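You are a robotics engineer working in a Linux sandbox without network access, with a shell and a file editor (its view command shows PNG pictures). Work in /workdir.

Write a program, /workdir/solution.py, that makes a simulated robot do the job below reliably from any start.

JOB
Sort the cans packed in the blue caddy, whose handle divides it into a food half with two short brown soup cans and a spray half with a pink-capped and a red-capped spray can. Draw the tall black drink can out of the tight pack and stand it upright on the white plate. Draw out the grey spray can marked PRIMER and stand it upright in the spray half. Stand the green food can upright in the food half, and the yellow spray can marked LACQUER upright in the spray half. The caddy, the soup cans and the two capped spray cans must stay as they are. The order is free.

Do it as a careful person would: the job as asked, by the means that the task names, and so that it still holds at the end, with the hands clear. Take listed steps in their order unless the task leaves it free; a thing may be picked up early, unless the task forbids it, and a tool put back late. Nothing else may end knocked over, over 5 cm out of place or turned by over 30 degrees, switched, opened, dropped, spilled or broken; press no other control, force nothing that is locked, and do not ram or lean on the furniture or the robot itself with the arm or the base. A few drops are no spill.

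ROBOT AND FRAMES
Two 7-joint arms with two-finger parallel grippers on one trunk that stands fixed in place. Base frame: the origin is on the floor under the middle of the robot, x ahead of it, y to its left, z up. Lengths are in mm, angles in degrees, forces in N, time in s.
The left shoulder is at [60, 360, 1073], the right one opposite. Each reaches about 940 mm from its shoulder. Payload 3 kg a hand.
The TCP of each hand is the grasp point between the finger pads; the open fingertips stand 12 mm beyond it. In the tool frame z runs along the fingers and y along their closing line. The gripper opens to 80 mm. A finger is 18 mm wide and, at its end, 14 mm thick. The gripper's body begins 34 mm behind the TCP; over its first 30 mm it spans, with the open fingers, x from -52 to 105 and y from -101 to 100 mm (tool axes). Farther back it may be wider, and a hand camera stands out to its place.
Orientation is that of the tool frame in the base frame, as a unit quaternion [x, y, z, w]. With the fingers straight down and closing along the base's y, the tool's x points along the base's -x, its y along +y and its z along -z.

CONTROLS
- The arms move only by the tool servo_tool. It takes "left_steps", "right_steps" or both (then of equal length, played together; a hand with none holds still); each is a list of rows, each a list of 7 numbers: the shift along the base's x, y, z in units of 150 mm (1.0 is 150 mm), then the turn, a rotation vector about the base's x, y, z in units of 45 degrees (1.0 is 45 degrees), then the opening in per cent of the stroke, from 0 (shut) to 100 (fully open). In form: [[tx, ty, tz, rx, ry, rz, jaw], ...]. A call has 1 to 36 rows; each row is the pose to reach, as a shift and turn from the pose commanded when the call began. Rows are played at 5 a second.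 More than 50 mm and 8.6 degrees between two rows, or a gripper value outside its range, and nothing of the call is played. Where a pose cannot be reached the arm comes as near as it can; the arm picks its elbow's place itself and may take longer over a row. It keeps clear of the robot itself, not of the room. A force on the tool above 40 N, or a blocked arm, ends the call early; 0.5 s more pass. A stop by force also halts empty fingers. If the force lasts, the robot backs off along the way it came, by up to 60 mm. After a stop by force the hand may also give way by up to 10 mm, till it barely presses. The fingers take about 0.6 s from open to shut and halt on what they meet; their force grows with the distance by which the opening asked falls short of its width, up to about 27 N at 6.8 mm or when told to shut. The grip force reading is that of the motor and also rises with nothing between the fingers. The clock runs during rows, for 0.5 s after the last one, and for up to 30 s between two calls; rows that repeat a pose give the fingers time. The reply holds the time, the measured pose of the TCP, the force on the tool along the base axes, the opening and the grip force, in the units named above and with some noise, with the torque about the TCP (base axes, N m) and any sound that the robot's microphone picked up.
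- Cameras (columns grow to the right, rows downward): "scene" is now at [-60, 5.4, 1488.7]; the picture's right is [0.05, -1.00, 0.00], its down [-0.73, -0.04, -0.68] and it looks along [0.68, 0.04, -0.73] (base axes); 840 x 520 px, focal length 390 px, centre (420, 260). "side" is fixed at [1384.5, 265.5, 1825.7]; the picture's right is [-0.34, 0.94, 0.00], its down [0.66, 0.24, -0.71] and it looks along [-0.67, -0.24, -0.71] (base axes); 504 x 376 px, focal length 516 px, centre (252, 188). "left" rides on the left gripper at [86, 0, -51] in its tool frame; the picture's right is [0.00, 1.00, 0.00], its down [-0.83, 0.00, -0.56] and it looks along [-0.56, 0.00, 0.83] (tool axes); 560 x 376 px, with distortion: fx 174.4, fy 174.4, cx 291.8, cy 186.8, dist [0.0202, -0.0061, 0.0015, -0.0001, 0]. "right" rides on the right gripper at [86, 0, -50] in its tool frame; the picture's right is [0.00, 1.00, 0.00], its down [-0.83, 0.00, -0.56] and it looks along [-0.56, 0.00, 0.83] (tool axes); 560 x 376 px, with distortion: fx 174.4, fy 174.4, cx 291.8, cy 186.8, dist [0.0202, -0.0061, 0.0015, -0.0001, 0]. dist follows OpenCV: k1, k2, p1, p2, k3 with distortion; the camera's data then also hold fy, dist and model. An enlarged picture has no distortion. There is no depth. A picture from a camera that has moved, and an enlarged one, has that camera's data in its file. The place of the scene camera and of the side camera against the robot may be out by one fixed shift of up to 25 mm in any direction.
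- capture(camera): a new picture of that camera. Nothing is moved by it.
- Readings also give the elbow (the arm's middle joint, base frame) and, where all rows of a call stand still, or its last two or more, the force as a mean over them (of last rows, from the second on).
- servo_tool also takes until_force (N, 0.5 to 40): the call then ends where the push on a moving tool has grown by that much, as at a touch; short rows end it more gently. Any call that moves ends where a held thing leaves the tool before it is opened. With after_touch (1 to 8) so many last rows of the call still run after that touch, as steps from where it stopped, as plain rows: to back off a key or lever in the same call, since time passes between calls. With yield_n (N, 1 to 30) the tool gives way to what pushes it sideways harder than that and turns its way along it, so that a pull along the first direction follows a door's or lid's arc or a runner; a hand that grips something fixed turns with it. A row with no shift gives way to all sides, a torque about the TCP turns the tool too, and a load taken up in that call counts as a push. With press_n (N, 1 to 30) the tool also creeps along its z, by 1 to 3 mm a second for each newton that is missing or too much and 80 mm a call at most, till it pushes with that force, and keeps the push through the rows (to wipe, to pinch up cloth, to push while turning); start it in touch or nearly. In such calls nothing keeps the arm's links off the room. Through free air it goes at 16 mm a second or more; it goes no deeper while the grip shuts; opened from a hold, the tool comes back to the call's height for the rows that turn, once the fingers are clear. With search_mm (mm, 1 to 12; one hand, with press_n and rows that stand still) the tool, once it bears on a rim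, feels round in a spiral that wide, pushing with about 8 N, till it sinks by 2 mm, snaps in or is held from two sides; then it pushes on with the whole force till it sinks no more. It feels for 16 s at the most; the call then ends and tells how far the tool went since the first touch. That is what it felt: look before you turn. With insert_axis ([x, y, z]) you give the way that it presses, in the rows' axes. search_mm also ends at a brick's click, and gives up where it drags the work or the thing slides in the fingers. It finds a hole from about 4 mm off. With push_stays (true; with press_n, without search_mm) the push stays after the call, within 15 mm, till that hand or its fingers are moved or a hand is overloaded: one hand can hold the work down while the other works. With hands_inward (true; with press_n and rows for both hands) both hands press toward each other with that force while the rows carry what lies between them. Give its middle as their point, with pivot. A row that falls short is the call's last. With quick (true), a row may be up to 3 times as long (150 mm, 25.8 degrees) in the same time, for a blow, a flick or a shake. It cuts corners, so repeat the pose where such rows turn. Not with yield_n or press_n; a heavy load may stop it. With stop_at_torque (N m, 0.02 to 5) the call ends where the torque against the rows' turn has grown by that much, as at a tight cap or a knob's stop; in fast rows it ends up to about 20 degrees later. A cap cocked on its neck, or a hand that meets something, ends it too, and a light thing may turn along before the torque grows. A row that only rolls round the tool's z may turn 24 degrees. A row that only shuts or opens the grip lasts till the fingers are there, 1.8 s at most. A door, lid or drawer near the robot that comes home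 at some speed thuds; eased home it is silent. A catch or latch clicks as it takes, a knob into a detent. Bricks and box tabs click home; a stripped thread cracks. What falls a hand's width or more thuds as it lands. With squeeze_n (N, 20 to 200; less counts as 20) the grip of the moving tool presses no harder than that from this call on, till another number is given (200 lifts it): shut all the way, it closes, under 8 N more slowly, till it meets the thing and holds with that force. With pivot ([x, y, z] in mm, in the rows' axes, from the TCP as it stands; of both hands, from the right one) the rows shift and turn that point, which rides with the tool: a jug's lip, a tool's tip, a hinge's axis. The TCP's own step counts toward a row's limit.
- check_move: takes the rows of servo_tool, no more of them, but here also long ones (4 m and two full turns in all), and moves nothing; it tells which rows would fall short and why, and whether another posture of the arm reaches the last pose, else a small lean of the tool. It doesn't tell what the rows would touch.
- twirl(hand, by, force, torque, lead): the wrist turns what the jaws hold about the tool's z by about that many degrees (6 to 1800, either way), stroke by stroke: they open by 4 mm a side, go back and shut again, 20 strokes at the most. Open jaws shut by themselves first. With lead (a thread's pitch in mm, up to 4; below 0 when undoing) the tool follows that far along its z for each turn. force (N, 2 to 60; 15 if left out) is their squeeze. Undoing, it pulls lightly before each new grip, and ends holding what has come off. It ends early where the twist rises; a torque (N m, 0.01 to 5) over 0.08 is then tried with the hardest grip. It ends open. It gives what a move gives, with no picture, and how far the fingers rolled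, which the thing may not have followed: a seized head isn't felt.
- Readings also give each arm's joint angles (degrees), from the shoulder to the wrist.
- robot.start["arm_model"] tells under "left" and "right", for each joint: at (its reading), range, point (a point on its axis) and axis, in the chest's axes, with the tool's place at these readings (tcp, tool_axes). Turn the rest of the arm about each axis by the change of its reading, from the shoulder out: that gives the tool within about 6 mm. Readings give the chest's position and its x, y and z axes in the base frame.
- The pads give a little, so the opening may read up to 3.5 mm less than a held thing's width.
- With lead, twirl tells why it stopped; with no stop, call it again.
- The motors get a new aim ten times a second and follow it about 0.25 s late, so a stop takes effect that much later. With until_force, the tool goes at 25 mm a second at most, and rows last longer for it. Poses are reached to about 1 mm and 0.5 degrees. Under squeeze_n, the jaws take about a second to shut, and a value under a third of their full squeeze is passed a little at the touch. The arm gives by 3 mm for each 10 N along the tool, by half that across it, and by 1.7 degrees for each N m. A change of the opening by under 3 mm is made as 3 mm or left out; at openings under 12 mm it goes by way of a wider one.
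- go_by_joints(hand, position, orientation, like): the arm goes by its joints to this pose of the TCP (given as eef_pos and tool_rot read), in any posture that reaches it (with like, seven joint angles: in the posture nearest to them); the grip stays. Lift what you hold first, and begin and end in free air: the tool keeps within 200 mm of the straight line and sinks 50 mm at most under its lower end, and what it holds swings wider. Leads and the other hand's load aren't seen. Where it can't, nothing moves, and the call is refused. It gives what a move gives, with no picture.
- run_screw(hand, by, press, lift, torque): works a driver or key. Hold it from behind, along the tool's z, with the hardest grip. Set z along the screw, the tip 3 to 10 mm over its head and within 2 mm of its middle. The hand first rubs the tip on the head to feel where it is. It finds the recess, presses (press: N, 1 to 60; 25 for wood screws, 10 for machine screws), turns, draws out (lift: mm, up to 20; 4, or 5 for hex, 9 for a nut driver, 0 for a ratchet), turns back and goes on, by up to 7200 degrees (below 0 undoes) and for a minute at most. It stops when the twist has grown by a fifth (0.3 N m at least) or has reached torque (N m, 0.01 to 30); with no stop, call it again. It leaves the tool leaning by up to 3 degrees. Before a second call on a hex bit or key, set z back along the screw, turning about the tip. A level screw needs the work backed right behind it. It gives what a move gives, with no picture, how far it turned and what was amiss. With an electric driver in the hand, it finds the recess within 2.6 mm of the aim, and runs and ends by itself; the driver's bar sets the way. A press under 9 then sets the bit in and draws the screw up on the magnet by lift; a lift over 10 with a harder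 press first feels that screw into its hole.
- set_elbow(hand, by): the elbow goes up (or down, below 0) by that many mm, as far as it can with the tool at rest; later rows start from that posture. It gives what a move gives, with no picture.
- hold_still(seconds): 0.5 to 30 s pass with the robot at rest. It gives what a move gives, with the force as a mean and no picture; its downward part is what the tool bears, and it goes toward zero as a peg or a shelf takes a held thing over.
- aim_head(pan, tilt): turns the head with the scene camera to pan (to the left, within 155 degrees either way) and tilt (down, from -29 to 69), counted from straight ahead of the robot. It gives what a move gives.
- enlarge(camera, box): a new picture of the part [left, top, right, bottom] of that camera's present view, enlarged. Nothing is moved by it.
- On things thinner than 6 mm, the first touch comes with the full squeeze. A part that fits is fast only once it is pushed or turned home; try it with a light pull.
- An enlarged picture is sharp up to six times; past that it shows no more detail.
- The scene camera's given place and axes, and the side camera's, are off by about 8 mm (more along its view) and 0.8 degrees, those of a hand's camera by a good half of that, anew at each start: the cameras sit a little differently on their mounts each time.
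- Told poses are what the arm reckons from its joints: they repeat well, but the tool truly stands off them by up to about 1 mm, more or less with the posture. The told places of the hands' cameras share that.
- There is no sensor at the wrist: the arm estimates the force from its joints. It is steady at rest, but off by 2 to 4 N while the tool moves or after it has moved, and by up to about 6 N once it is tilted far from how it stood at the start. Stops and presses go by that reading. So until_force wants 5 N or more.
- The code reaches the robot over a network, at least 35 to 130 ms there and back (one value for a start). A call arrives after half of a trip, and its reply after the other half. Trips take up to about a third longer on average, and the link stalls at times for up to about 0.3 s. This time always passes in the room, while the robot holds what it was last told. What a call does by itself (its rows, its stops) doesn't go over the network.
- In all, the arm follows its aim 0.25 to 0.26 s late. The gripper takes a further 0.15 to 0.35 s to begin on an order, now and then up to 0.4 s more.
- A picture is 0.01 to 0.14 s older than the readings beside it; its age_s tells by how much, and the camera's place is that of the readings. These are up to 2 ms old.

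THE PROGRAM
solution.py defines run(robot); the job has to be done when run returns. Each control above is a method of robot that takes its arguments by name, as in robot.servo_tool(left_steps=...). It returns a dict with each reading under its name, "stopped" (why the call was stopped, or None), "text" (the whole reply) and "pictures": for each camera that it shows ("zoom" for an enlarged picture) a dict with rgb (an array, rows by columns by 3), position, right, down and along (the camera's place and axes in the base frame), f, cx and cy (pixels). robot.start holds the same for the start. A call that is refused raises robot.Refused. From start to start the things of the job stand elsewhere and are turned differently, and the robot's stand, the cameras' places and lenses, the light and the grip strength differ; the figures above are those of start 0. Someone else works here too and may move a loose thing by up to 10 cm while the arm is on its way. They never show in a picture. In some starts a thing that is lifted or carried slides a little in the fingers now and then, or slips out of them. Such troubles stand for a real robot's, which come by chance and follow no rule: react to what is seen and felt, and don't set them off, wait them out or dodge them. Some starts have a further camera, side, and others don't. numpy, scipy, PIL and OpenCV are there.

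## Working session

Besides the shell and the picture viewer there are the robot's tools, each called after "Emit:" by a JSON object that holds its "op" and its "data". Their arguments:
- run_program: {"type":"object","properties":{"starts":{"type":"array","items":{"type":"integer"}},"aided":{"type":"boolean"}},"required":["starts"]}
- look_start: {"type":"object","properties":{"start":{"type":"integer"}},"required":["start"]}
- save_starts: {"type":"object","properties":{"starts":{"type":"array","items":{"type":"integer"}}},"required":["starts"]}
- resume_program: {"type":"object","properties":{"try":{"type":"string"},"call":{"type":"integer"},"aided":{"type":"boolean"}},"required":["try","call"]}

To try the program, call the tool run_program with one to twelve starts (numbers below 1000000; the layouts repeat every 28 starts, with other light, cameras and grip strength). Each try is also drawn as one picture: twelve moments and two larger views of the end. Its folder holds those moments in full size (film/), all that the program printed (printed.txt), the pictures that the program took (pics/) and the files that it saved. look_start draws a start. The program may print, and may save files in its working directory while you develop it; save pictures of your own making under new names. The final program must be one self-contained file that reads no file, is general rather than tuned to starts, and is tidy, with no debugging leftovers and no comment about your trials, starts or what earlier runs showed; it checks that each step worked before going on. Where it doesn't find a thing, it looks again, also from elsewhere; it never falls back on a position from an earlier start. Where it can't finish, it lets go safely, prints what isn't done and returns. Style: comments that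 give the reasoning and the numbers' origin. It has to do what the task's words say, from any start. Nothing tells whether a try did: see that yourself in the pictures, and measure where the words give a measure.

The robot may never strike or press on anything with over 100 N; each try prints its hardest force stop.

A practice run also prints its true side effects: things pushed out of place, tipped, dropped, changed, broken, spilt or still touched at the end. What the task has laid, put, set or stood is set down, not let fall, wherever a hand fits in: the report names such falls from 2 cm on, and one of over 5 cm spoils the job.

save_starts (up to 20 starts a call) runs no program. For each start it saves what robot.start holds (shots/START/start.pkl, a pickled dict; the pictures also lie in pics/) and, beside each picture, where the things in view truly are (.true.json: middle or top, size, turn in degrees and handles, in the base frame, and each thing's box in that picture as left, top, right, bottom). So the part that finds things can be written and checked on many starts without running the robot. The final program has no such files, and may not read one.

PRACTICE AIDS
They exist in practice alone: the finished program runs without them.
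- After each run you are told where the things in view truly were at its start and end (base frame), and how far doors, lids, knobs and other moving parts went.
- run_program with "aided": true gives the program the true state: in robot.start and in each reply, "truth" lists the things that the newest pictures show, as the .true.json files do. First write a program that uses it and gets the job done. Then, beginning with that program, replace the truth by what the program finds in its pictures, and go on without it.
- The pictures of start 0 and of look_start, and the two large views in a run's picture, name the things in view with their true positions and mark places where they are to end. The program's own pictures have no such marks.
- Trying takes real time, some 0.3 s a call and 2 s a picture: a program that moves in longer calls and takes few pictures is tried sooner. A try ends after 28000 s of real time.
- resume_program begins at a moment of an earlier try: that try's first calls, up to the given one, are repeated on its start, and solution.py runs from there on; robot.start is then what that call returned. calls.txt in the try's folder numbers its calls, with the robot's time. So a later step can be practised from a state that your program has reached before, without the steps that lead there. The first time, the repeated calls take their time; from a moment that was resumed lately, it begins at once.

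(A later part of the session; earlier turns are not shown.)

```bash
cd /workdir; for d in runs/008* runs/009* runs/010*; do echo $d; cut -c1-100 $d/printed.txt | grep -v 'as much\|STOP.*changed' | sed 's/ ff.*//; s/   hold//; s/  */ /g'; done
```

```text
runs/008_start13
lacquer plan 30 45 24.4
 lacquer 42.3 rel [ 4. 2. -65.] tilt 0 foot 839.0 w 63.4
 lacquer 43.5 rel [ 4. 2. -65.] tilt 0 foot 859.0 w 63.4
 lacquer 45.0 rel [ 4. 3. -65.] tilt 0 foot 983.0 w 63.4
 lacquer 46.9 rel [ 3. 3. -65.] tilt 0 foot 978.0 w 63.4
 lacquer 48.9 rel [ 0. 4. -65.] tilt 0 foot 919.0 w 63.4
 lacquer 50.3 rel [ -1. 4. -65.] tilt 0 foot 850.0 w 63.4
 lacquer 52.1 rel [ 0. 4. -65.] tilt 0 foot 844.0 w 63.4
lacquer touch at [0.7 0.4 1.2] True
 lacquer 53.7 rel [ -1. 4. -64.] tilt 0 foot 844.0 w 71.4
 lacquer 67.9 rel [ 1. 0. -78.] tilt 0 foot 844.0 w 63.0
 lacquer 69.1 rel [ 1. 0. -78.] tilt 0 foot 856.0 w 63.0
 lacquer 71.4 rel [ 1. -1. -79.] tilt 1 foot 856.0 w 63.0
 lacquer 74.0 rel [ 1. -1. -78.] tilt 0 foot 844.0 w 63.0
pinch touch [ 0.24586891 -0.3 1.64566362]
 lacquer 76.0 rel [ 1. 0. -80.] tilt 0 foot 843.0 w 79.8
primer plan 40 45 2.8
 primer 88.5 rel [ 3. 2. -65.] tilt 0 foot 843.0 w 63.4
 primer 89.7 rel [ 2. 3. -65.] tilt 0 foot 863.0 w 63.4
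 primer 92.0 rel [ 3. 2. -65.] tilt 0 foot 1073.0 w 63.4
 primer 94.9 rel [ 2. 3. -65.] tilt 0 foot 978.0 w 63.4
 STOP 96.9 stopped in row 3 (right hand): the arm was blocked (forearm on something outside); the c
 primer 96.9 rel [ 2. 2. -64.] tilt 0 foot 963.0 w 63.4
 STOP 98.7 stopped in row 3 (right hand): the arm was blocked (forearm on something outside); the c
 primer 98.7 rel [ 2. 2. -65.] tilt 1 foot 948.0 w 63.4
 STOP 102.7 stopped in row 12 (right hand): the arm was blocked (forearm on something outside); the
 primer 102.7 rel [ 1. 2. -65.] tilt 1 foot 931.0 w 63.4
primer touch at [-10.3 9.5 88.3] True
 primer 104.2 rel [ 0. 10. -153.] tilt 0 foot 843.0 w 72.5
 STOP 105.2 stopped in row 3 (right hand): the arm was blocked (forearm on something outside); the 
drink plan 25 60 16.3
 drink 114.5 rel [ 2. 1. -64.] tilt 0 foot 843.0 w 65.3
 drink 115.7 rel [ 2. 1. -63.] tilt 0 foot 863.0 w 65.3
 drink 117.5 rel [ 1. 1. -64.] tilt 0 foot 988.0 w 65.3
 drink 120.9 rel [ 2. 1. -63.] tilt 1 foot 987.0 w 65.3
 drink 124.1 rel [ 2. -0. -63.] tilt 1 foot 988.0 w 65.3
 drink 126.0 rel [ 1. -1. -63.] tilt 0 foot 894.0 w 65.3
 drink 127.2 rel [ 1. -1. -64.] tilt 1 foot 854.0 w 65.3
 drink 129.3 rel [ 1. -1. -64.] tilt 0 foot 845.0 w 65.3
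drink touch at [-0.5 0.1 -0.2] True
 drink 130.8 rel [ 2. -0. -64.] tilt 0 foot 845.0 w 80.0
green plan -70 85 16.4
 green 147.0 rel [ -1. 1. -39.] tilt 1 foot 839.0 w 75.0
 green 148.2 rel [ -1. 1. -40.] tilt 1 foot 859.0 w 75.0
 green 149.9 rel [ -1. 1. -40.] tilt 1 foot 989.0 w 75.0
 green 152.6 rel [ -0. -1. -40.] tilt 1 foot 988.0 w 75.0
 green 155.7 rel [ -0. -1. -40.] tilt 1 foot 989.0 w 75.0
 green 157.8 rel [ -1. -1. -40.] tilt 1 foot 850.0 w 75.0
 green 159.6 rel [ -1. -1. -40.] tilt 1 foot 843.0 w 75.0
green touch at [0.5 0.1 0.5] True
 green 161.0 rel [ -1. -1. -41.] tilt 0 foot 843.0 w 80.0
runs/008_start19
lacquer plan 30 45 27.6
 lacquer 43.5 rel [ 3. 1. -64.] tilt 1 foot 839.0 w 63.1
 lacquer 44.7 rel [ 2. 1. -85.] tilt 1 foot 839.0 w 60.5
 STOP 45.8 stopped in row 2 (right hand): the held thing left the tool; the commanded pose is now t
 lacquer 45.8 rel [ 3. -0. -127.] tilt 1 foot 839.0 w 54.9
 lacquer 49.7 rel [-174. -239. -202.] tilt 1 foot 839.0 w 54.9
 lacquer 51.9 rel [-176. -239. -143.] tilt 1 foot 839.0 w 54.9
 STOP 53.0 stopped in row 3 (right hand): the arm was blocked; the commanded pose is now the measur
 lacquer 53.0 rel [-175. -240. -130.] tilt 1 foot 839.0 w 54.9
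 STOP 56.5 stopped in row 15 (right hand): the arm was blocked (forearm on something outside); the 
 lacquer 56.5 rel [-172. -244. -108.] tilt 1 foot 839.0 w 54.9
lacquer touch at [-4.3 5.3 40.4] True
 lacquer 58.5 rel [-171. -245. -108.] tilt 1 foot 839.0 w 71.8
 STOP 59.5 stopped in row 2 (right hand): the arm was blocked; the commanded pose is now the measur
 STOP 60.4 stopped in row 2 (right hand): the arm was blocked; the commanded pose is now the measur
 SHORT 166.0 1.5 [ 8.5 11.8 38.3 92.6 -10.3 75.9 48.4]
 SHORT 206.2 1.3 [ 8.4 11.8 38.3 92.6 -10.3 75.9 48.3]
runs/008_start5
lacquer plan 30 45 34.8
 lacquer 42.3 rel [ 3. 2. -64.] tilt 0 foot 839.0 w 63.2
 lacquer 43.5 rel [ 3. 1. -65.] tilt 0 foot 859.0 w 63.2
 lacquer 45.0 rel [ 3. 2. -65.] tilt 0 foot 983.0 w 63.2
 lacquer 47.0 rel [ 2. 2. -65.] tilt 0 foot 979.0 w 63.2
 lacquer 49.4 rel [ 0. 4. -64.] tilt 0 foot 919.0 w 63.2
 lacquer 50.8 rel [ 0. 4. -65.] tilt 0 foot 851.0 w 63.2
 lacquer 52.9 rel [ -0. 3. -65.] tilt 0 foot 844.0 w 63.2
lacquer touch at [-0.1 0.3 0.8] True
 lacquer 54.4 rel [ -0. 3. -65.] tilt 0 foot 844.0 w 72.2
 SHORT 49.8 0.1 [ 10.2 66.7 40. 27.2 6.3 75.7 -72.7]
 SHORT 12.2 0.1 [ 16.6 54.3 17.4 26.2 -16.3 95.9 24.1]
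 lacquer 70.0 rel [ 2. 0. -78.] tilt 0 foot 844.0 w 62.8
 lacquer 71.1 rel [ -0. -0. -79.] tilt 0 foot 857.0 w 62.8
 lacquer 73.5 rel [ 1. 0. -78.] tilt 0 foot 857.0 w 62.8
 lacquer 76.0 rel [ 2. 0. -78.] tilt 0 foot 844.0 w 62.8
pinch touch [0.54586891 0. 1.34566362]
 lacquer 78.0 rel [ 2. -0. -81.] tilt 0 foot 843.0 w 79.7
primer plan 40 45 2.8
 primer 90.7 rel [ 3. 2. -64.] tilt 0 foot 843.0 w 63.4
 primer 91.8 rel [ 2. 2. -64.] tilt 0 foot 863.0 w 63.4
 primer 94.2 rel [ 2. 1. -64.] tilt 0 foot 1073.0 w 63.4
 primer 97.0 rel [ 3. 2. -64.] tilt 0 foot 979.0 w 63.4
 primer 99.5 rel [ -0. 2. -64.] tilt 0 foot 923.0 w 63.4
 SHORT 4.3 2.5 [ 8.1 73.1 63.6 26.5 -19.2 73.1 -65.5]
 primer 101.0 rel [ 0. 2. -64.] tilt 0 foot 851.0 w 63.4
 primer 103.0 rel [ 0. 3. -64.] tilt 0 foot 844.0 w 63.4
primer touch at [ 0.2 -0.3 0.2] True
 primer 105.3 rel [ -0. 2. -64.] tilt 0 foot 843.0 w 72.4
 SHORT 49.4 0.3 [ 5.4 68.7 56.1 30.7 -9.1 73.9 -69.7]
drink plan 25 60 16.3
 SHORT 230.6 71.4 [ 8.6 70.5 55.5 24. -9.4 77.3 -69.8]
 STOP 111.3 stopped in row 9 (right hand): the force on the tool passed its limit at 56 N (the read
MOVED at pre drink [ 1. 27. -2.]
drink plan 20 60 17.8
MOVED at hover drink [-21. -2. 2.]
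drink plan 30 60 24.4
 drink 120.8 rel [ 2. 1. -64.] tilt 0 foot 843.0 w 65.5
 drink 122.0 rel [ 1. 1. -64.] tilt 0 foot 863.0 w 65.5
 drink 123.7 rel [ 2. 1. -64.] tilt 1 foot 988.0 w 65.5
 drink 127.1 rel [ 3. -1. -64.] tilt 1 foot 988.0 w 65.5
 drink 130.3 rel [ 2. -2. -67.] tilt 1 foot 985.0 w 65.2
 drink 132.1 rel [ 2. -0. -67.] tilt 0 foot 892.0 w 65.2
 drink 133.3 rel [ 1. -1. -67.] tilt 0 foot 850.0 w 65.2
 drink 135.0 rel [ 1. -1. -67.] tilt 0 foot 845.0 w 65.2
drink touch at [0.2 0.2 3.4] True
 drink 136.5 rel [ 2. -1. -67.] tilt 0 foot 845.0 w 79.9
green plan -70 85 16.4
 green 151.6 rel [ -1. -0. -39.] tilt 1 foot 839.0 w 75.1
 green 152.7 rel [ -0. 0. -39.] tilt 1 foot 859.0 w 75.1
 green 154.4 rel [ -0. 0. -39.] tilt 1 foot 989.0 w 75.1
 green 157.1 rel [ -0. -1. -39.] tilt 1 foot 989.0 w 75.1
 green 160.2 rel [ 0. -0. -39.] tilt 1 foot 989.0 w 75.1
 green 162.2 rel [ -0. -1. -40.] tilt 1 foot 851.0 w 75.1
 green 164.2 rel [ -0. -1. -40.] tilt 1 foot 843.0 w 75.1
green touch at [ 0.4 -0.2 0.6] True
 green 165.5 rel [ -1. -1. -41.] tilt 0 foot 843.0 w 79.9
runs/009*
runs/010*cut: 'runs/009*/printed.txt': No such file or directory
cut: 'runs/010*/printed.txt': No such file or directory
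```

```bash
cd /workdir; df -h . | tail -1; du -sh runs/*; python3 - <<'E'
import pickle,numpy as np
for s in(13,5):
    L=pickle.load(open(f'runs/008_start{s}/log.pkl','rb'))
    print(s); 
    for e in L:
        if e['side']=='right': print('  ',e['tag'],e['t'],e['p'].round(),e['q'].round())
E
ls runs/008_start13/film; ls runs/008_start19
```

```text
/dev/vda        252G  1.8G   80G   3% /
9.6M	runs/003_start9
22M	runs/004_start9
13M	runs/005_start9
53M	runs/006_start0
6.4M	runs/007_start3
48M	runs/008_start13
13M	runs/008_start19
51M	runs/008_start5
13
   cal 22.3 [ 580.  -90. 1200.] [18.  4. 10. 94. -1. 82. 28.]
   cal 24.8 [ 600.  -60. 1180.] [22. 10.  8. 89. -2. 81. 90.]
   cal 27.6 [ 540.   -0. 1181.] [ 27.  -8.  12. 122. -24.  37.  45.]
   cal 30.4 [ 600.   20. 1179.] [ 28.  20.   9.  76.  -3.  84. -43.]
   cal 32.8 [ 560.  160. 1181.] [42. 26.  7. 69. -6. 76. 19.]
   cal 34.7 [ 620.  -10. 1170.] [35. 19. -3. 79.  1. 82. 31.]
   lacquer_hover 37.2 [ 687.  -18. 1140.] [ 28.  11.   1. 113.   4.  12.  -5.]
   lacquer_pre 38.7 [ 688.  -18. 1037.] [ 26.  19.   4. 117.   6.  -2.  -7.]
   lacquer_at 40.5 [723.   3. 995.] [ 29.  30.   1. 108.   5.  -3.  -6.]
   lacquer_held 45.0 [ 723.    3. 1139.] [ 29.  18.   0. 103.   4.  14.  -4.]
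   lacquer_over 46.9 [ 688.  124. 1134.] [ 24.  26.  15.  92.  11.  19. -23.]
   lacquer_low 50.3 [ 692.  123. 1006.] [  5.  47.  37.  78.  22.  44. -80.]
   lacquer_back 55.3 [ 694.  101. 1141.] [  3.  38.  38.  72.  20.  57. -73.]
   primer_hover 83.3 [ 527.  174. 1139.] [ -0.  16.  51. 110. -49.  21.  45.]
   primer_pre 84.7 [ 527.  175. 1042.] [ 11.  23.  36. 110. -73.  14.  66.]
   primer_at 86.7 [559. 202. 999.] [ 17.  34.  32. 100. -78.  16.  69.]
   primer_held 92.0 [ 558.  202. 1229.] [  2.  22.  54.  93. -43.  34.  35.]
   primer_over 94.9 [ 690.  123. 1134.] [ -8.  39.  56.  90. -40.  24.   8.]
   primer_low 98.7 [ 687.  127. 1104.] [-10.  44.  58.  90. -24.  26. -22.]
   primer_back 105.2 [ 680.  130. 1093.] [-11.  47.  61.  88. -17.  31. -37.]
   drink_hover 108.7 [ 534.  261. 1140.] [ 35.  30.  27.  77. -36.  53.  47.]
   drink_pre 110.9 [ 533.  263. 1041.] [ 36.  34.  23.  85. -41.  42.  54.]
   drink_at 112.7 [560. 275. 989.] [ 37.  43.  22.  78. -45.  41.  55.]
   drink_held 117.5 [ 560.  276. 1135.] [ 37.  37.  26.  68. -37.  56.  45.]
   drink_way 120.9 [ 560.   25. 1134.] [ 22.   2.  20. 115. -30.  44.  59.]
   drink_over 126.0 [ 639. -183. 1041.] [ 12.   6.  10. 121. -40.  43.  84.]
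   drink_low 127.2 [ 639. -182. 1001.] [ 12.   9.   9. 123. -43.  38.  88.]
   drink_back 132.8 [ 613. -166. 1140.] [ 14.  -3.  11. 118. -32.  54.  76.]
   plate_done 134.8 [ 520.  -60. 1200.] [ 22.  -8.  12. 111.  -4.  69.  35.]
5
   cal 22.6 [ 680. -141. 1200.] [12. 19. 10. 74. -3. 87. 21.]
   cal 25.0 [ 700. -110. 1181.] [19. 26.  4. 67. -2. 88. 82.]
   cal 27.8 [ 640.  -49. 1180.] [ 21.   1.   9. 113. -20.  34.  33.]
   cal 30.7 [ 700.  -30. 1180.] [ 20.  38.  14.  49.  -8.  95. -50.]
   cal 33.0 [ 660.  110. 1180.] [34. 38.  9. 50. -7. 82. 11.]
   cal 34.8 [ 720.  -60. 1170.] [23. 38.  3. 48. -2. 94. 25.]
   lacquer_hover 37.3 [ 775.  -84. 1140.] [  9.  20.  14. 100.  10.  16. -18.]
   lacquer_pre 38.7 [ 775.  -85. 1037.] [  8.  28.  15. 104.  10.   4. -21.]
   lacquer_at 40.5 [812. -63. 994.] [ 12.  38.  12.  94.   8.   4. -19.]
   lacquer_held 45.0 [ 812.  -64. 1139.] [ 13.  28.  10.  88.   7.  20. -16.]
   lacquer_over 47.0 [ 788.   74. 1135.] [ 15.  38.  20.  73.   8.  29. -28.]
   lacquer_low 50.8 [ 792.   72. 1007.] [  8.  67.  39.  40.   9.  64. -77.]
   lacquer_back 56.1 [ 792.   51. 1090.] [ 10.  67.  40.  27.   6.  76. -73.]
   primer_hover 85.7 [ 626.  125. 1142.] [  4.  21.  39. 103. -33.  18.  24.]
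   primer_pre 87.1 [ 628.  123. 1040.] [ 14.  27.  24. 106. -50.   6.  40.]
   primer_at 88.9 [659. 152. 998.] [ 19.  37.  21.  95. -52.   7.  40.]
   primer_held 94.2 [ 659.  153. 1228.] [  6.  26.  43.  84. -32.  33.  18.]
   primer_over 97.0 [ 789.   72. 1134.] [ -2.  46.  47.  72. -24.  30. -12.]
   primer_low 101.0 [ 792.   73. 1007.] [  3.  74.  60.  39. -15.  65. -70.]
   primer_back 107.2 [ 793.   51. 1091.] [  5.  69.  56.  31.  -9.  74. -70.]
   drink_hover 108.6 [ 792.   51. 1096.] [  9.  70.  56.  24.  -9.  77. -70.]
   drink_pre 111.3 [ 682.  165. 1068.] [ 30.  35.  12.  82. -16.  30.  12.]
   drink_hover 113.8 [ 634.  241. 1142.] [ 45.  41.   6.  58. -21.  56.  38.]
   drink_hover 115.1 [ 614.  236. 1139.] [ 42.  34.  10.  69. -19.  50.  28.]
   drink_pre 117.2 [ 614.  235. 1041.] [ 42.  37.   8.  78. -22.  37.  32.]
   drink_at 119.0 [640. 250. 990.] [ 42.  47.   7.  70. -22.  36.  31.]
   drink_held 123.7 [ 641.  249. 1135.] [ 42.  42.   9.  57. -18.  53.  25.]
   drink_way 127.1 [ 640.   -0. 1136.] [ 36.  10.  -1. 105. -24.  43.  49.]
   drink_over 132.1 [ 718. -218. 1043.] [ 26.  16. -12. 109. -31.  40.  72.]
   drink_low 133.3 [ 719. -219. 1000.] [ 26.  19. -12. 111. -33.  36.  75.]
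   drink_back 138.7 [ 694. -202. 1140.] [ 29.   7. -10. 106. -29.  52.  69.]
   plate_done 140.7 [ 620. -110. 1201.] [29.  4. -4. 98. -4. 70. 26.]
00_0s.png
01_13s.png
02_30s.png
03_42s.png
04_55s.png
05_74s.png
06_87s.png
07_104s.png
08_117s.png
09_131s.png
10_158s.png
11_167s.png
calls.txt
film
film.png
pics
printed.txt
solution.py
```

View /workdir/runs/008_start13/film.png

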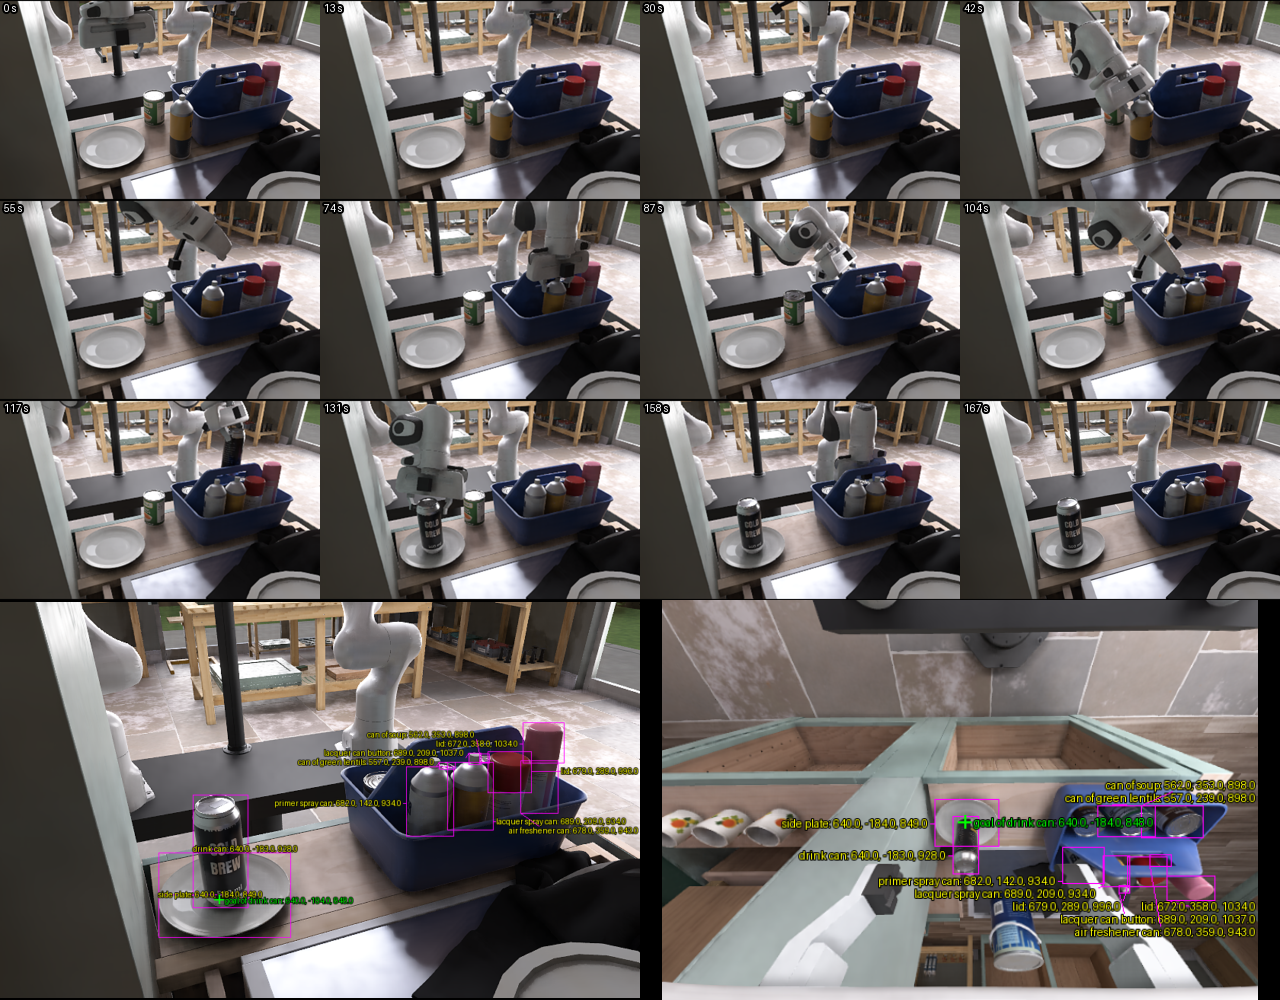

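```bash
cd /workdir && ls && ls dev runs && cat dev/aided.py
```

```text
dev
mont.py
pics
runs
shots
solution.py
start0
summ.py
v
dev:
aided.py
base.py
e1.py
e2.py
e3.py
geo.py
ik.py
lib0.py
s1.py
s2.py
viewhand.py

runs:
003_start9
004_start9
005_start9
006_start0
007_start3
008_start13
008_start19
008_start5
import numpy as np, pickle, cv2
from scipy.spatial.transform import Rotation as Rot
UP=np.array([0,0,1.])
def unit(v):
    v=np.asarray(v,float); return v/np.linalg.norm(v,axis=-1,keepdims=True)
def tool_axes(yaw,pitch):
    a,p=np.radians(yaw),np.radians(pitch)
    z=np.array([np.cos(a)*np.cos(p),np.sin(a)*np.cos(p),-np.sin(p)]); y=np.array([-np.sin(a),np.cos(a),0])
    return np.column_stack([np.cross(y,z),y,z])
def boxpts(x,y,z,st=6):
    ax=[np.linspace(a,b,int(np.ceil((b-a)/st))+1) for a,b in(x,y,z)]
    G=np.stack(np.meshgrid(*ax,indexing='ij'),-1); m=np.ones(G.shape[:3],bool); m[1:-1,1:-1,1:-1]=False
    return G[m]
def fingers(w):
    f=[boxpts((-h,h),(w/2+i,w/2+o),(z,z),10) for z,i,o,h in[(11.7,0,13.3,9),(3,0,13.3,9),(-6,0,13.3,9),(-14,9,18,10),(-23,11,24,10.5),(-34,11,24,10.5)]]
    f=np.vstack(f); return np.vstack([f,f*[1,-1,1]])
def body():
    b=[boxpts((-15,15),(-94,94),(-34,-34),7)]
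    for z,h,y in[(-38,17,98),(-48,19,101),(-60,21,101),(-75,22,101),(-90,24,101),(-105,27,101),(-125,30,92)]:
        q=boxpts((-h,h),(-y,y),(z,z),10); b.append(q[(abs(q[:,0])>h-.1)|(abs(q[:,1])>y-.1)])
    b.append(boxpts((-52,-31),(-15,15),(-85,-45),10))
    b.append(boxpts((-12,12),(-12,12),(-12,12),8)@Rot.from_euler('y',-34,degrees=True).as_matrix().T+[91,0,-65])
    b.append(np.linspace([22,0,-95],[80,0,-67],8))
    a=np.linspace(0,2*np.pi,20)
    b+=[np.c_[r*np.cos(a),r*np.sin(a),0*a+z] for z,r in[(-110,44),(-135,46),(-160,48),(-185,52),(-210,55)]]
    return np.vstack(b)
BODY=body()
SPRAY=np.array([(32,0),(32,160.2),(19.5,179),(8,184),(8,200),(0,200)],float)
DRINK=np.array([(33,0),(33,152),(29,160),(29,166),(0,166)],float)
TIN=np.array([(37.5,0),(37.5,110),(0,110)],float)
RED=np.array([(33,0),(33,177),(0,177)],float); PINK=np.array([(32,0),(32,221),(0,221)],float)
PLATE=np.array([(100,0),(100,20),(0,20)],float)
def can_dist(P,foot,prof):
    q=np.stack([np.hypot(P[...,0]-foot[0],P[...,1]-foot[1]),P[...,2]-foot[2]],-1); d=np.full(q.shape[:-1],1e9)
    for a,b in zip(prof[:-1],prof[1:]):
        e=b-a; t=np.clip((q-a)@e/(e@e),0,1); d=np.minimum(d,np.linalg.norm(q-a-t[...,None]*e,axis=-1))
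    return np.where(q[...,0]<np.interp(q[...,1],prof[:-1,1],prof[:-1,0],right=0),-d,d)
def caddy_dist(P):
    x,y,z=abs(P[...,0]),abs(P[...,1]),P[...,2]
    t=np.clip((z-4)/114,0,1); r=25
    def rr(hx,hy):
        a,b=x-hx+r,y-hy+r; return np.hypot(np.maximum(a,0),np.maximum(b,0))+np.minimum(np.maximum(a,b),0)-r
    def both(a,b): return np.where((a>0)&(b>0),np.hypot(a,b),np.maximum(a,b))
    wall=both(np.maximum(-rr(108.5+14*t,158+14*t),rr(114+16*t,164+16*t)),z-118.5)
    div=both(np.maximum(np.maximum(z-211.5,(z-192-1.23*(117.5-y))/1.585),y-177),x-7)
    return np.minimum(wall,div)
LOG=[]
SHAPES=dict(primer=SPRAY,lacquer=SPRAY,drink=DRINK,green=TIN,soupR=TIN,soupL=TIN,red=RED,pink=PINK,plate=PLATE)
class World:
    def __init__(s): s.at={}; s.C=None; s.yaw=0
    @property
    def Rc(s): return Rot.from_euler('z',s.yaw,degrees=True).as_matrix()
    def place(s,q): return s.C+s.Rc@np.asarray(q,float)
    def dist(s,P,skip=()):
        d=np.minimum(caddy_dist((P-s.C)@s.Rc),P[...,2]-s.C[2])
        for n,f in s.at.items():
            if n not in skip: d=np.minimum(d,can_dist(P,f,SHAPES[n]))
        return np.minimum(d,P[...,1]-(s.at['plate'][1]-100))
    def update(s,r):
        N={'primer spray can':'primer','lacquer spray can':'lacquer','drink can':'drink','can of green lentils':'green','side plate':'plate'}
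        for t in r['truth']:
            if t['name']=='carry caddy': s.C=np.array([*t['centre'][:2],839.3]); s.yaw=t['yaw']+90
            if t['name'] in N: s.at[N[t['name']]]=np.array([*t['centre'][:2],t['foot_top_z'][0]+.3])
        for n,q in dict(soupR=(-59,-113,4),soupL=(-58,113,4),red=(59,49,4),pink=(52,116,4)).items(): s.at[n]=s.place(q)
class Arm:
    def __init__(s,robot,side,shared): s.robot,s.side,s.sh=robot,side,shared; s.jaw=100; s.held=None
    def g(s,k): return np.array(s.sh['r'][s.side+'_'+k])
    @property
    def p(s): return s.g('eef_pos')
    @property
    def R(s): return Rot.from_quat(s.g('tool_rot')).as_matrix()
    def row(s,p,R): return [float(v) for v in(*((p-s.p)/150),*(Rot.from_matrix(R@s.R.T).as_rotvec(degrees=True)/45),s.jaw)]
    def play(s,rows,**kw):
        r=s.robot.servo_tool(**{s.side+'_steps':rows},**kw); s.sh['r']=r
        if r['stopped']: print('  STOP',r['time_s'],r['stopped'][:150])
        if s.held: s.track(r)
        return r['stopped']
    def track(s,r):
        N={'primer':'primer spray can','lacquer':'lacquer spray can','drink':'drink can','green':'can of green lentils'}
        for t in r['truth']:
            if t['name']==N[s.held]: print('   hold',s.held,r['time_s'],'rel',np.round(t['centre']-s.p,0),'tilt',t['tilt'],'foot',t['foot_top_z'][0],'w',s.g('gripper_width'),'ff',s.g('finger_force'),'F',s.g('wrist_force'))
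    def go(s,p=None,R=None,step=45,turn=8,**kw):
        p=s.p if p is None else np.asarray(p,float); R=s.R if R is None else R
        while True:
            w=np.array(s.row(p,R)); n=max(1,int(np.ceil(max(np.linalg.norm(w[:3])*150/step,np.linalg.norm(w[3:6])*45/turn))))
            rows=[[float(v) for v in(*(w[:6]*min(i,n)/n),s.jaw)] for i in range(1,n+2)]
            st=s.play(rows[:36],**kw)
            if st or len(rows)<=36: break
        e=np.linalg.norm(s.p-p); a=np.degrees(Rot.from_matrix(R@s.R.T).magnitude())
        if not st and(e>3 or a>2): print('  SHORT',np.round(e,1),np.round(a,1),s.g('joint angles'))
        return st
    def path(s,*legs,**kw):
        P=[]; p0,R0=s.p,s.R
        for p,R,step in legs:
            R=R0 if R is None else R; p=np.asarray(p,float); rv=Rot.from_matrix(R@R0.T).as_rotvec()
            n=max(1,int(np.ceil(max(np.linalg.norm(p-p0)/step,np.degrees(np.linalg.norm(rv))/7.5))))
            P+=[(p0+(p-p0)*i/n,Rot.from_rotvec(rv*i/n).as_matrix()@R0) for i in range(1,n+1)]; p0,R0=p,R
        for i in range(0,len(P),22):
            st=s.play([s.row(*q) for q in P[i:i+22]],**kw)
            if st: return st
        e=np.linalg.norm(s.p-p); a=np.degrees(Rot.from_matrix(R@s.R.T).magnitude())
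        if e>3 or a>2: print('  SHORT',np.round(e,1),np.round(a,1),s.g('joint angles'))
    def grip(s,w,rows=5,**kw):
        s.jaw=w/.8; return s.play([[0,0,0,0,0,0,float(s.jaw)]]*rows,**kw)
    def reaches(s,poses):
        t=s.robot.check_move(**{s.side+'_steps':[s.row(*q) for q in poses]})['text']
        return 'short' not in t
    def look(s,tag,W,zoom=None):
        r=s.robot.capture(camera=s.side); c=r['pictures'][s.side]; W.update(r)
        LOG.append(dict(tag=tag,side=s.side,pic=c,p=s.p,R=s.R,w=float(s.g('gripper_width')),truth=r['truth'],t=s.sh['r']['time_s'],q=s.g('joint angles')))
def gpose(foot,h,yaw,pitch,a):
    R=tool_axes(yaw,pitch); return foot+h*UP-a*R[:,2],R
def clearance(W,name,p,R,w,backs=(0,20,40)):
    F=fingers(w); d=[]
    for b in backs:
        q=p-b*R[:,2]; d+=[W.dist(F@R.T+q,(name,)).min(),W.dist(BODY@R.T+q,(name,)).min()]
    return min(d)
GR=dict(primer=(152,5,77),lacquer=(152,5,80),drink=(143,4,80),green=(92,3,80))
def plan(W,A,name,yaws,pitches,pref):
    h,a,w=GR[name]; c=[]
    for pitch in pitches:
        for yaw in yaws:
            p,R=gpose(W.at[name],h,yaw,pitch,a); k=clearance(W,name,p,R,w); c.append((min(k,15)-.02*abs(yaw-pref)-.1*abs(pitch-pitches[0]),k,yaw,pitch))
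    for sc,k,yaw,pitch in sorted(c,reverse=True):
        p,R=gpose(W.at[name],h,yaw,pitch,a)
        if A.reaches([(p-60*R[:,2]+60*UP,R),(p-60*R[:,2],R),(p,R),(p+140*UP,R)]):
            print(name,'plan',yaw,pitch,round(k,1)); return yaw,pitch
        print('unreach',yaw,pitch)
def pick(W,A,name,yaws,pitches,pref):
    h,a,w=GR[name]
    while True:
        f=W.at[name].copy(); yaw,pitch=plan(W,A,name,yaws,pitches,pref); p,R=gpose(f,h,yaw,pitch,a); A.jaw=w/.8
        pre=p-60*R[:,2]; hov=np.array([*pre[:2],1140])
        A.path(([*A.p[:2],max(A.p[2],1140)],None,40),(hov,R,45)); A.look(name+'_hover',W)
        if np.linalg.norm(W.at[name]-f)>3: print('MOVED at hover',name,W.at[name]-f); continue
        A.go(pre,R); A.look(name+'_pre',W)
        if np.linalg.norm(W.at[name]-f)>3: print('MOVED at pre',name,W.at[name]-f); continue
        A.go(p,R,step=12); A.look(name+'_at',W)
        if np.linalg.norm(W.at[name]-f)>3: print('MOVED at grasp',name,W.at[name]-f); A.go(pre,R); continue
        A.held=name; A.grip(2*SHAPES[name][0,0]-9,4); return yaw,pitch
def setdown(W,A,name,foot,h,yaw,pitch,a,w,back=60):
    p,R=gpose(foot,h,yaw,pitch,a); A.path((p+8*UP,R,20)); A.look(name+'_low',W)
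    st=A.go(p-12*UP,R,step=2,until_force=5); print(name,'touch at',np.round(A.p-p,1),st is not None)
    A.grip(w,3); A.held=None; A.path((A.p-back*R[:,2],R,15),([*(A.p-back*R[:,2])[:2],1140],R,40)); A.look(name+'_back',W)
def main(robot):
    sh={'r':robot.start}; L,Rr=Arm(robot,'left',sh),Arm(robot,'right',sh); W=World(); W.update(robot.start)
    down=tool_axes(0,90); C=W.C*[1,1,0]
    parkL=np.array([400,420,1250.]); parkR=np.array([330,C[1]-400,1250.])
    for A in(L,Rr): A.go([*A.p[:2],1200],down)
    Rr.go(parkR,down)
    for q,yaw,pitch in[((-40,60,1200),0,90),((-20,0,1180),-70,90),((-60,-120,1180),-30,80),((-80,0,1180),-10,55),((-20,20,1180),60,90),((40,-20,1170),0,90)]:
        L.go(C+q,tool_axes(yaw,pitch)); L.look('cal',W)
    L.go(parkL,down)
    for q,yaw,pitch in[((-40,-330,1200),0,90),((-20,-300,1180),-60,90),((-80,-240,1180),10,55),((-20,-220,1180),80,90),((-60,-80,1180),30,80),((0,-250,1170),0,90)]:
        Rr.go(C+q,tool_axes(yaw,pitch)); Rr.look('cal',W)
    def to_slot(name,yaw,pitch,lift):
        h,a,w=GR[name]; R=tool_axes(yaw,pitch); p=Rr.p
        Rr.path((p+20*UP,R,7)); Rr.path((p+lift*UP,R,25))
        Rr.look(name+'_held',W)
        slot=W.place((71,-114,4))
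        q,R=gpose(slot,h,50,pitch,a); Rr.path(([*q[:2],Rr.p[2]],R,25),(q+135*UP,R,25)); Rr.look(name+'_over',W)
        q,R=gpose(slot,h,95,pitch,a); Rr.path((q+75*UP,R,15))
        setdown(W,Rr,name,slot,h,95,pitch,a,72,30)
    yaw,pitch=pick(W,Rr,'lacquer',range(-30,91,10),[45],30); to_slot('lacquer',yaw,pitch,145)
    Rr.path((C+(-100,-300,1200),tool_axes(20,70),45),(parkR,down,45))
    # shift along
    f=W.at['lacquer']; p,R=gpose(f,156.5,0,85,12); L.jaw=100
    L.go([*p[:2],1140],R); L.look('pinch_hover',W); L.go(p+35*UP,R); L.look('pinch_pre',W); L.go(p,R,step=4,until_force=5); L.look('pinch_at',W)
    L.held='lacquer'; L.grip(56,4); L.path((L.p+14*UP,R,5))
    q,R=gpose(W.place((68,-30,4)),156.5,0,85,12); L.path((q+14*UP,R,10))
    st=L.go(q-6*UP,R,step=2,until_force=5); print('pinch touch',L.p-q); L.grip(80); L.held=None; L.go([*q[:2],1140],R); L.look('pinch_done',W); L.go(parkL,down)
    pass
    yaw,pitch=pick(W,Rr,'primer',range(34,50,2),[45],40); to_slot('primer',yaw,pitch,230)
    yaw,pitch=pick(W,Rr,'drink',range(0,50,5),[60],30)
    h,a,w=GR['drink']; p=Rr.p; R=Rr.R
    Rr.path((p+20*UP,R,7)); Rr.path((p+145*UP,R,25))
    Rr.look('drink_held',W)
    Rr.go(Rr.p+[0,-250,0],tool_axes(0,pitch),step=20); Rr.look('drink_way',W)
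    while True:
        f=W.at['plate']+6*UP; q,R=gpose(f,h,-35,pitch,a); Rr.go([*q[:2],Rr.p[2]],R,step=20); Rr.go(q+50*UP,R,step=20); Rr.look('drink_over',W)
        if np.linalg.norm(W.at['plate']+6*UP-f)<4: break
        print('MOVED plate',W.at['plate']+6*UP-f); Rr.go(q+140*UP)
    setdown(W,Rr,'drink',f,h,-35,pitch,a,80); Rr.go(C+(-100,-300,1200),tool_axes(0,80)); Rr.look('plate_done',W); Rr.go(parkR,down)
    yaw,pitch=pick(W,L,'green',range(-100,61,10),[85,75],-30)
    h,a,w=GR['green']; p=L.p; R=L.R
    L.path((p+20*UP,R,7)); L.path((p+150*UP,R,25))
    L.look('green_held',W)
    f=W.place((-63,0,4)); q,R=gpose(f,h,0,pitch,a)
    L.go([q[0],L.p[1]+30,L.p[2]],R,step=20); L.go([*q[:2],L.p[2]],R,step=20); L.look('green_over',W)
    setdown(W,L,'green',f,h,0,pitch,a,80,100); L.go(C+(-30,0,1200),down); L.look('end',W); L.go(parkL,down)
def run(robot):
    try: main(robot)
    finally: pickle.dump(LOG,open('log.pkl','wb'))
```

```bash
cd /workdir && cat dev/ik.py && cat summ.py && cat mont.py && cat dev/lib0.py | head -80
```

```text
import pickle,numpy as np,sys
from geo import *
from scipy.optimize import least_squares
st=pickle.load(open('/workdir/shots/0/start.pkl','rb'))
class Model:
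    def __init__(s,side):
        m=st['arm_model'][side]; s.at=np.array(m['at']); s.rng=np.array(m['range']); s.pt=np.array(m['point'])+[0,0,1073]
        s.ax=np.array([unit(a) for a in m['axis']]); s.tcp=np.array(m['tcp'])+[0,0,1073]; s.R0=np.array(m['tool_axes']).T
    def fk(s,q,full=False):
        Rs=Rot.from_rotvec(s.ax*np.radians(q-s.at)[:,None]).as_matrix(); R=np.eye(3); t=np.zeros(3); pts=[];axs=[]
        for i in range(7):
            pts.append(R@s.pt[i]+t); axs.append(R@s.ax[i]); t=R@(s.pt[i]-Rs[i]@s.pt[i])+t; R=R@Rs[i]
        return (R@s.tcp+t,R@s.R0)+((np.array(pts),np.array(axs)) if full else ())
    def ik(s,p,R,q0,n=80):
        q=np.array(q0,float); mid=s.rng.mean(1)
        for k in range(n):
            t,Q,pts,axs=s.fk(q,True); e=np.r_[p-t,300*Rot.from_matrix(R@Q.T).as_rotvec()]
            if np.linalg.norm(e)<.05: break
            J=np.vstack([np.cross(axs,t-pts).T,300*axs.T])
            dq=np.degrees(J.T@np.linalg.solve(J@J.T+400*np.eye(6),e)); dq*=min(1,10/abs(dq).max())
            q=np.clip(q+dq,s.rng[:,0]+1,s.rng[:,1]-1)
        return q,np.linalg.norm(e)
if __name__=='__main__':
  M=Model('right')
  for C in[(620,140),(720,190),(720,240)]:
    C=np.array([*C,0])
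    for up in(True,False):
      for name,foot,yaw,p in[('primer',(-59,-36,843),40,30),('slot',(71,-116,843),90,30),('slot',(71,-116,843),90,40),('lacq',(95,-252,839),20,30)]:
        o=[]
        for j7 in ([-170,110] if up else [0]):
            q,e=M.ik(*pose(C+foot,150,yaw,p,up,5),[25,20,10,90,0,40,j7]); o.append(f'{np.round(q).astype(int)} e{e:.0f}')
        print(C[:2],'up' if up else 'dn',name,p,*o)
import json,pickle,glob,sys,numpy as np
def truth(s):
    T={}
    for f in glob.glob(f'shots/{s}/pics/*.true.json'):
        for t in json.load(open(f))['things']:
            if 'centre' in t: T[(t['name'],tuple(t['centre']))]=t
            else: T[(t['name'],)]=t
    return T
if __name__=='__main__':
  names=set()
  for s in range(40):
    st=pickle.load(open(f'shots/{s}/start.pkl','rb'))
    T=truth(s)
    for k in T: names.add((k[0],tuple(T[k].get('size',[]))))
    c=[t for k,t in T.items() if k[0]=='carry caddy'][0]
    a=np.radians(c['yaw']+90); R=np.array([[np.cos(a),np.sin(a)],[-np.sin(a),np.cos(a)]])
    o=f"{s} cad {[int(x) for x in c['centre']]} y{c['yaw']:.0f} "
    for k in sorted(T):
        t=T[k]
        if 'size' in t and 'centre' in t and k[0] not in('carry caddy','lid'):
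            p=R@(np.array(t['centre'][:2])-c['centre'][:2])
            o+=f"{k[0].replace('can of ','')[:4]}({p[0]:.0f},{p[1]:.0f}){'t%d'%t['tilt'] if t['tilt'] else ''} "
    print(o)
  for n in sorted(names): print(n)
import cv2,numpy as np,sys
def mont(files,out,cols,w=None):
    ims=[cv2.imread(f) for f in files]
    if w is None: w=ims[0].shape[1]
    h=int(ims[0].shape[0]*w/ims[0].shape[1])
    o=[]
    for f,i in zip(files,ims):
        i=cv2.resize(i,(w,h),interpolation=cv2.INTER_AREA if w<i.shape[1] else cv2.INTER_CUBIC)
        cv2.putText(i,'/'.join(f.split('/')[-3:]).replace('pics/',''),(3,14),0,0.45,(0,255,255),1);o.append(i)
    while len(o)%cols:o.append(np.zeros_like(o[0]))
    cv2.imwrite(out,np.vstack([np.hstack(o[i:i+cols]) for i in range(0,len(o),cols)]))
if __name__=='__main__':
    mont(sys.argv[4:],sys.argv[1],int(sys.argv[2]),int(sys.argv[3]))
import numpy as np, pickle, cv2
from scipy.spatial.transform import Rotation as Rot
def unit(v):
    v=np.asarray(v,float); return v/np.linalg.norm(v)
def frame(z,y):
    z=unit(z); y=np.asarray(y,float); y=unit(y-z*(y@z)); return np.column_stack([np.cross(y,z),y,z])
def grasp_rot(yaw,pitch,cam_up=True):
    a,p=np.radians(yaw),np.radians(pitch)
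    z=[np.cos(a)*np.cos(p),np.sin(a)*np.cos(p),-np.sin(p)]
    y=np.array([-np.sin(a),np.cos(a),0])
    return frame(z,-y if cam_up else y)
class Arm:
    def __init__(s,robot,side,shared):
        s.robot,s.side,s.sh=robot,side,shared; s.jaw=100 if shared['r'][side+'_gripper_width']>78 else 0
    def g(s,k): return np.array(s.sh['r'][s.side+'_'+k])
    @property
    def p(s): return s.g('eef_pos')
    @property
    def R(s): return Rot.from_quat(s.g('tool_rot')).as_matrix()
    def rows(s,p,R,jaw,step=30,turn=7,hold=1):
        d=(s.p if p is None else np.asarray(p,float))-s.p
        rv=np.zeros(3) if R is None else Rot.from_matrix(R@s.R.T).as_rotvec(degrees=True)
        n=max(1,int(np.ceil(max(np.linalg.norm(d)/step,np.linalg.norm(rv)/turn))))
        return [[*(d*min(i,n)/n/150),*(rv*min(i,n)/n/45),jaw] for i in range(1,n+1+hold)]
    def go(s,p=None,R=None,jaw=None,step=30,turn=7,hold=1,**kw):
        if jaw is not None: s.jaw=jaw
        while True:
            rows=s.rows(p,R,s.jaw,step,turn,hold)
            r=s.robot.servo_tool(**{s.side+'_steps':[[float(x) for x in q] for q in rows[:36]]},**kw); s.sh['r']=r
            if r['stopped'] or len(rows)<=36: break
        if r['stopped']: print('STOP',r['stopped'])
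        return r
    def show(s,tag=''):
        print(tag,s.side,'t',s.sh['r']['time_s'],'p',s.p,'F',s.g('wrist_force'),'T',s.g('torque'),'w',s.g('gripper_width'),'ff',s.g('finger_force'),'q',s.g('joint angles'))
def proj(c,P):
    d=np.asarray(P,float)-c['position']; x=d@c['right']/(d@c['along']); y=d@c['down']/(d@c['along'])
    if 'dist' in c:
        k1,k2,p1,p2,k3=c['dist']; r2=x*x+y*y; k=1+k1*r2+k2*r2*r2+k3*r2**3
        x,y=x*k+2*p1*x*y+p2*(r2+2*x*x), y*k+p1*(r2+2*y*y)+2*p2*x*y
    return np.stack([c['cx']+c['f']*x,c['cy']+c.get('fy',c['f'])*y],-1)
def zoom_at(robot,name,c,P,half):
    u=proj(c,P); h=half*c['f']/((np.asarray(P)-c['position'])@c['along']); H,W=c['rgb'].shape[:2]
    box=[max(0,u[0]-h),max(0,u[1]-h*H/W),min(W,u[0]+h),min(H,u[1]+h*H/W)]
    return robot.enlarge(camera=name,box=[int(b) for b in box])['pictures']['zoom']
def things(r):
    T={}
    for t in r['truth']:
        if 'centre' in t: T[t['name']]=t
    return T
def setup(robot):
    sh={'r':robot.start}; return Arm(robot,'left',sh),Arm(robot,'right',sh)
def shift(A,d=(0,0,0),n=1,hold=1,jaw=None,**kw):
    if jaw is not None: A.jaw=jaw
    d=np.asarray(d,float)
    rows=[[*[float(x) for x in d*min(i,n)/n/150],0,0,0,float(A.jaw)] for i in range(1,n+1+hold)]
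    r=A.robot.servo_tool(**{A.side+'_steps':rows},**kw); A.sh['r']=r; return r
```

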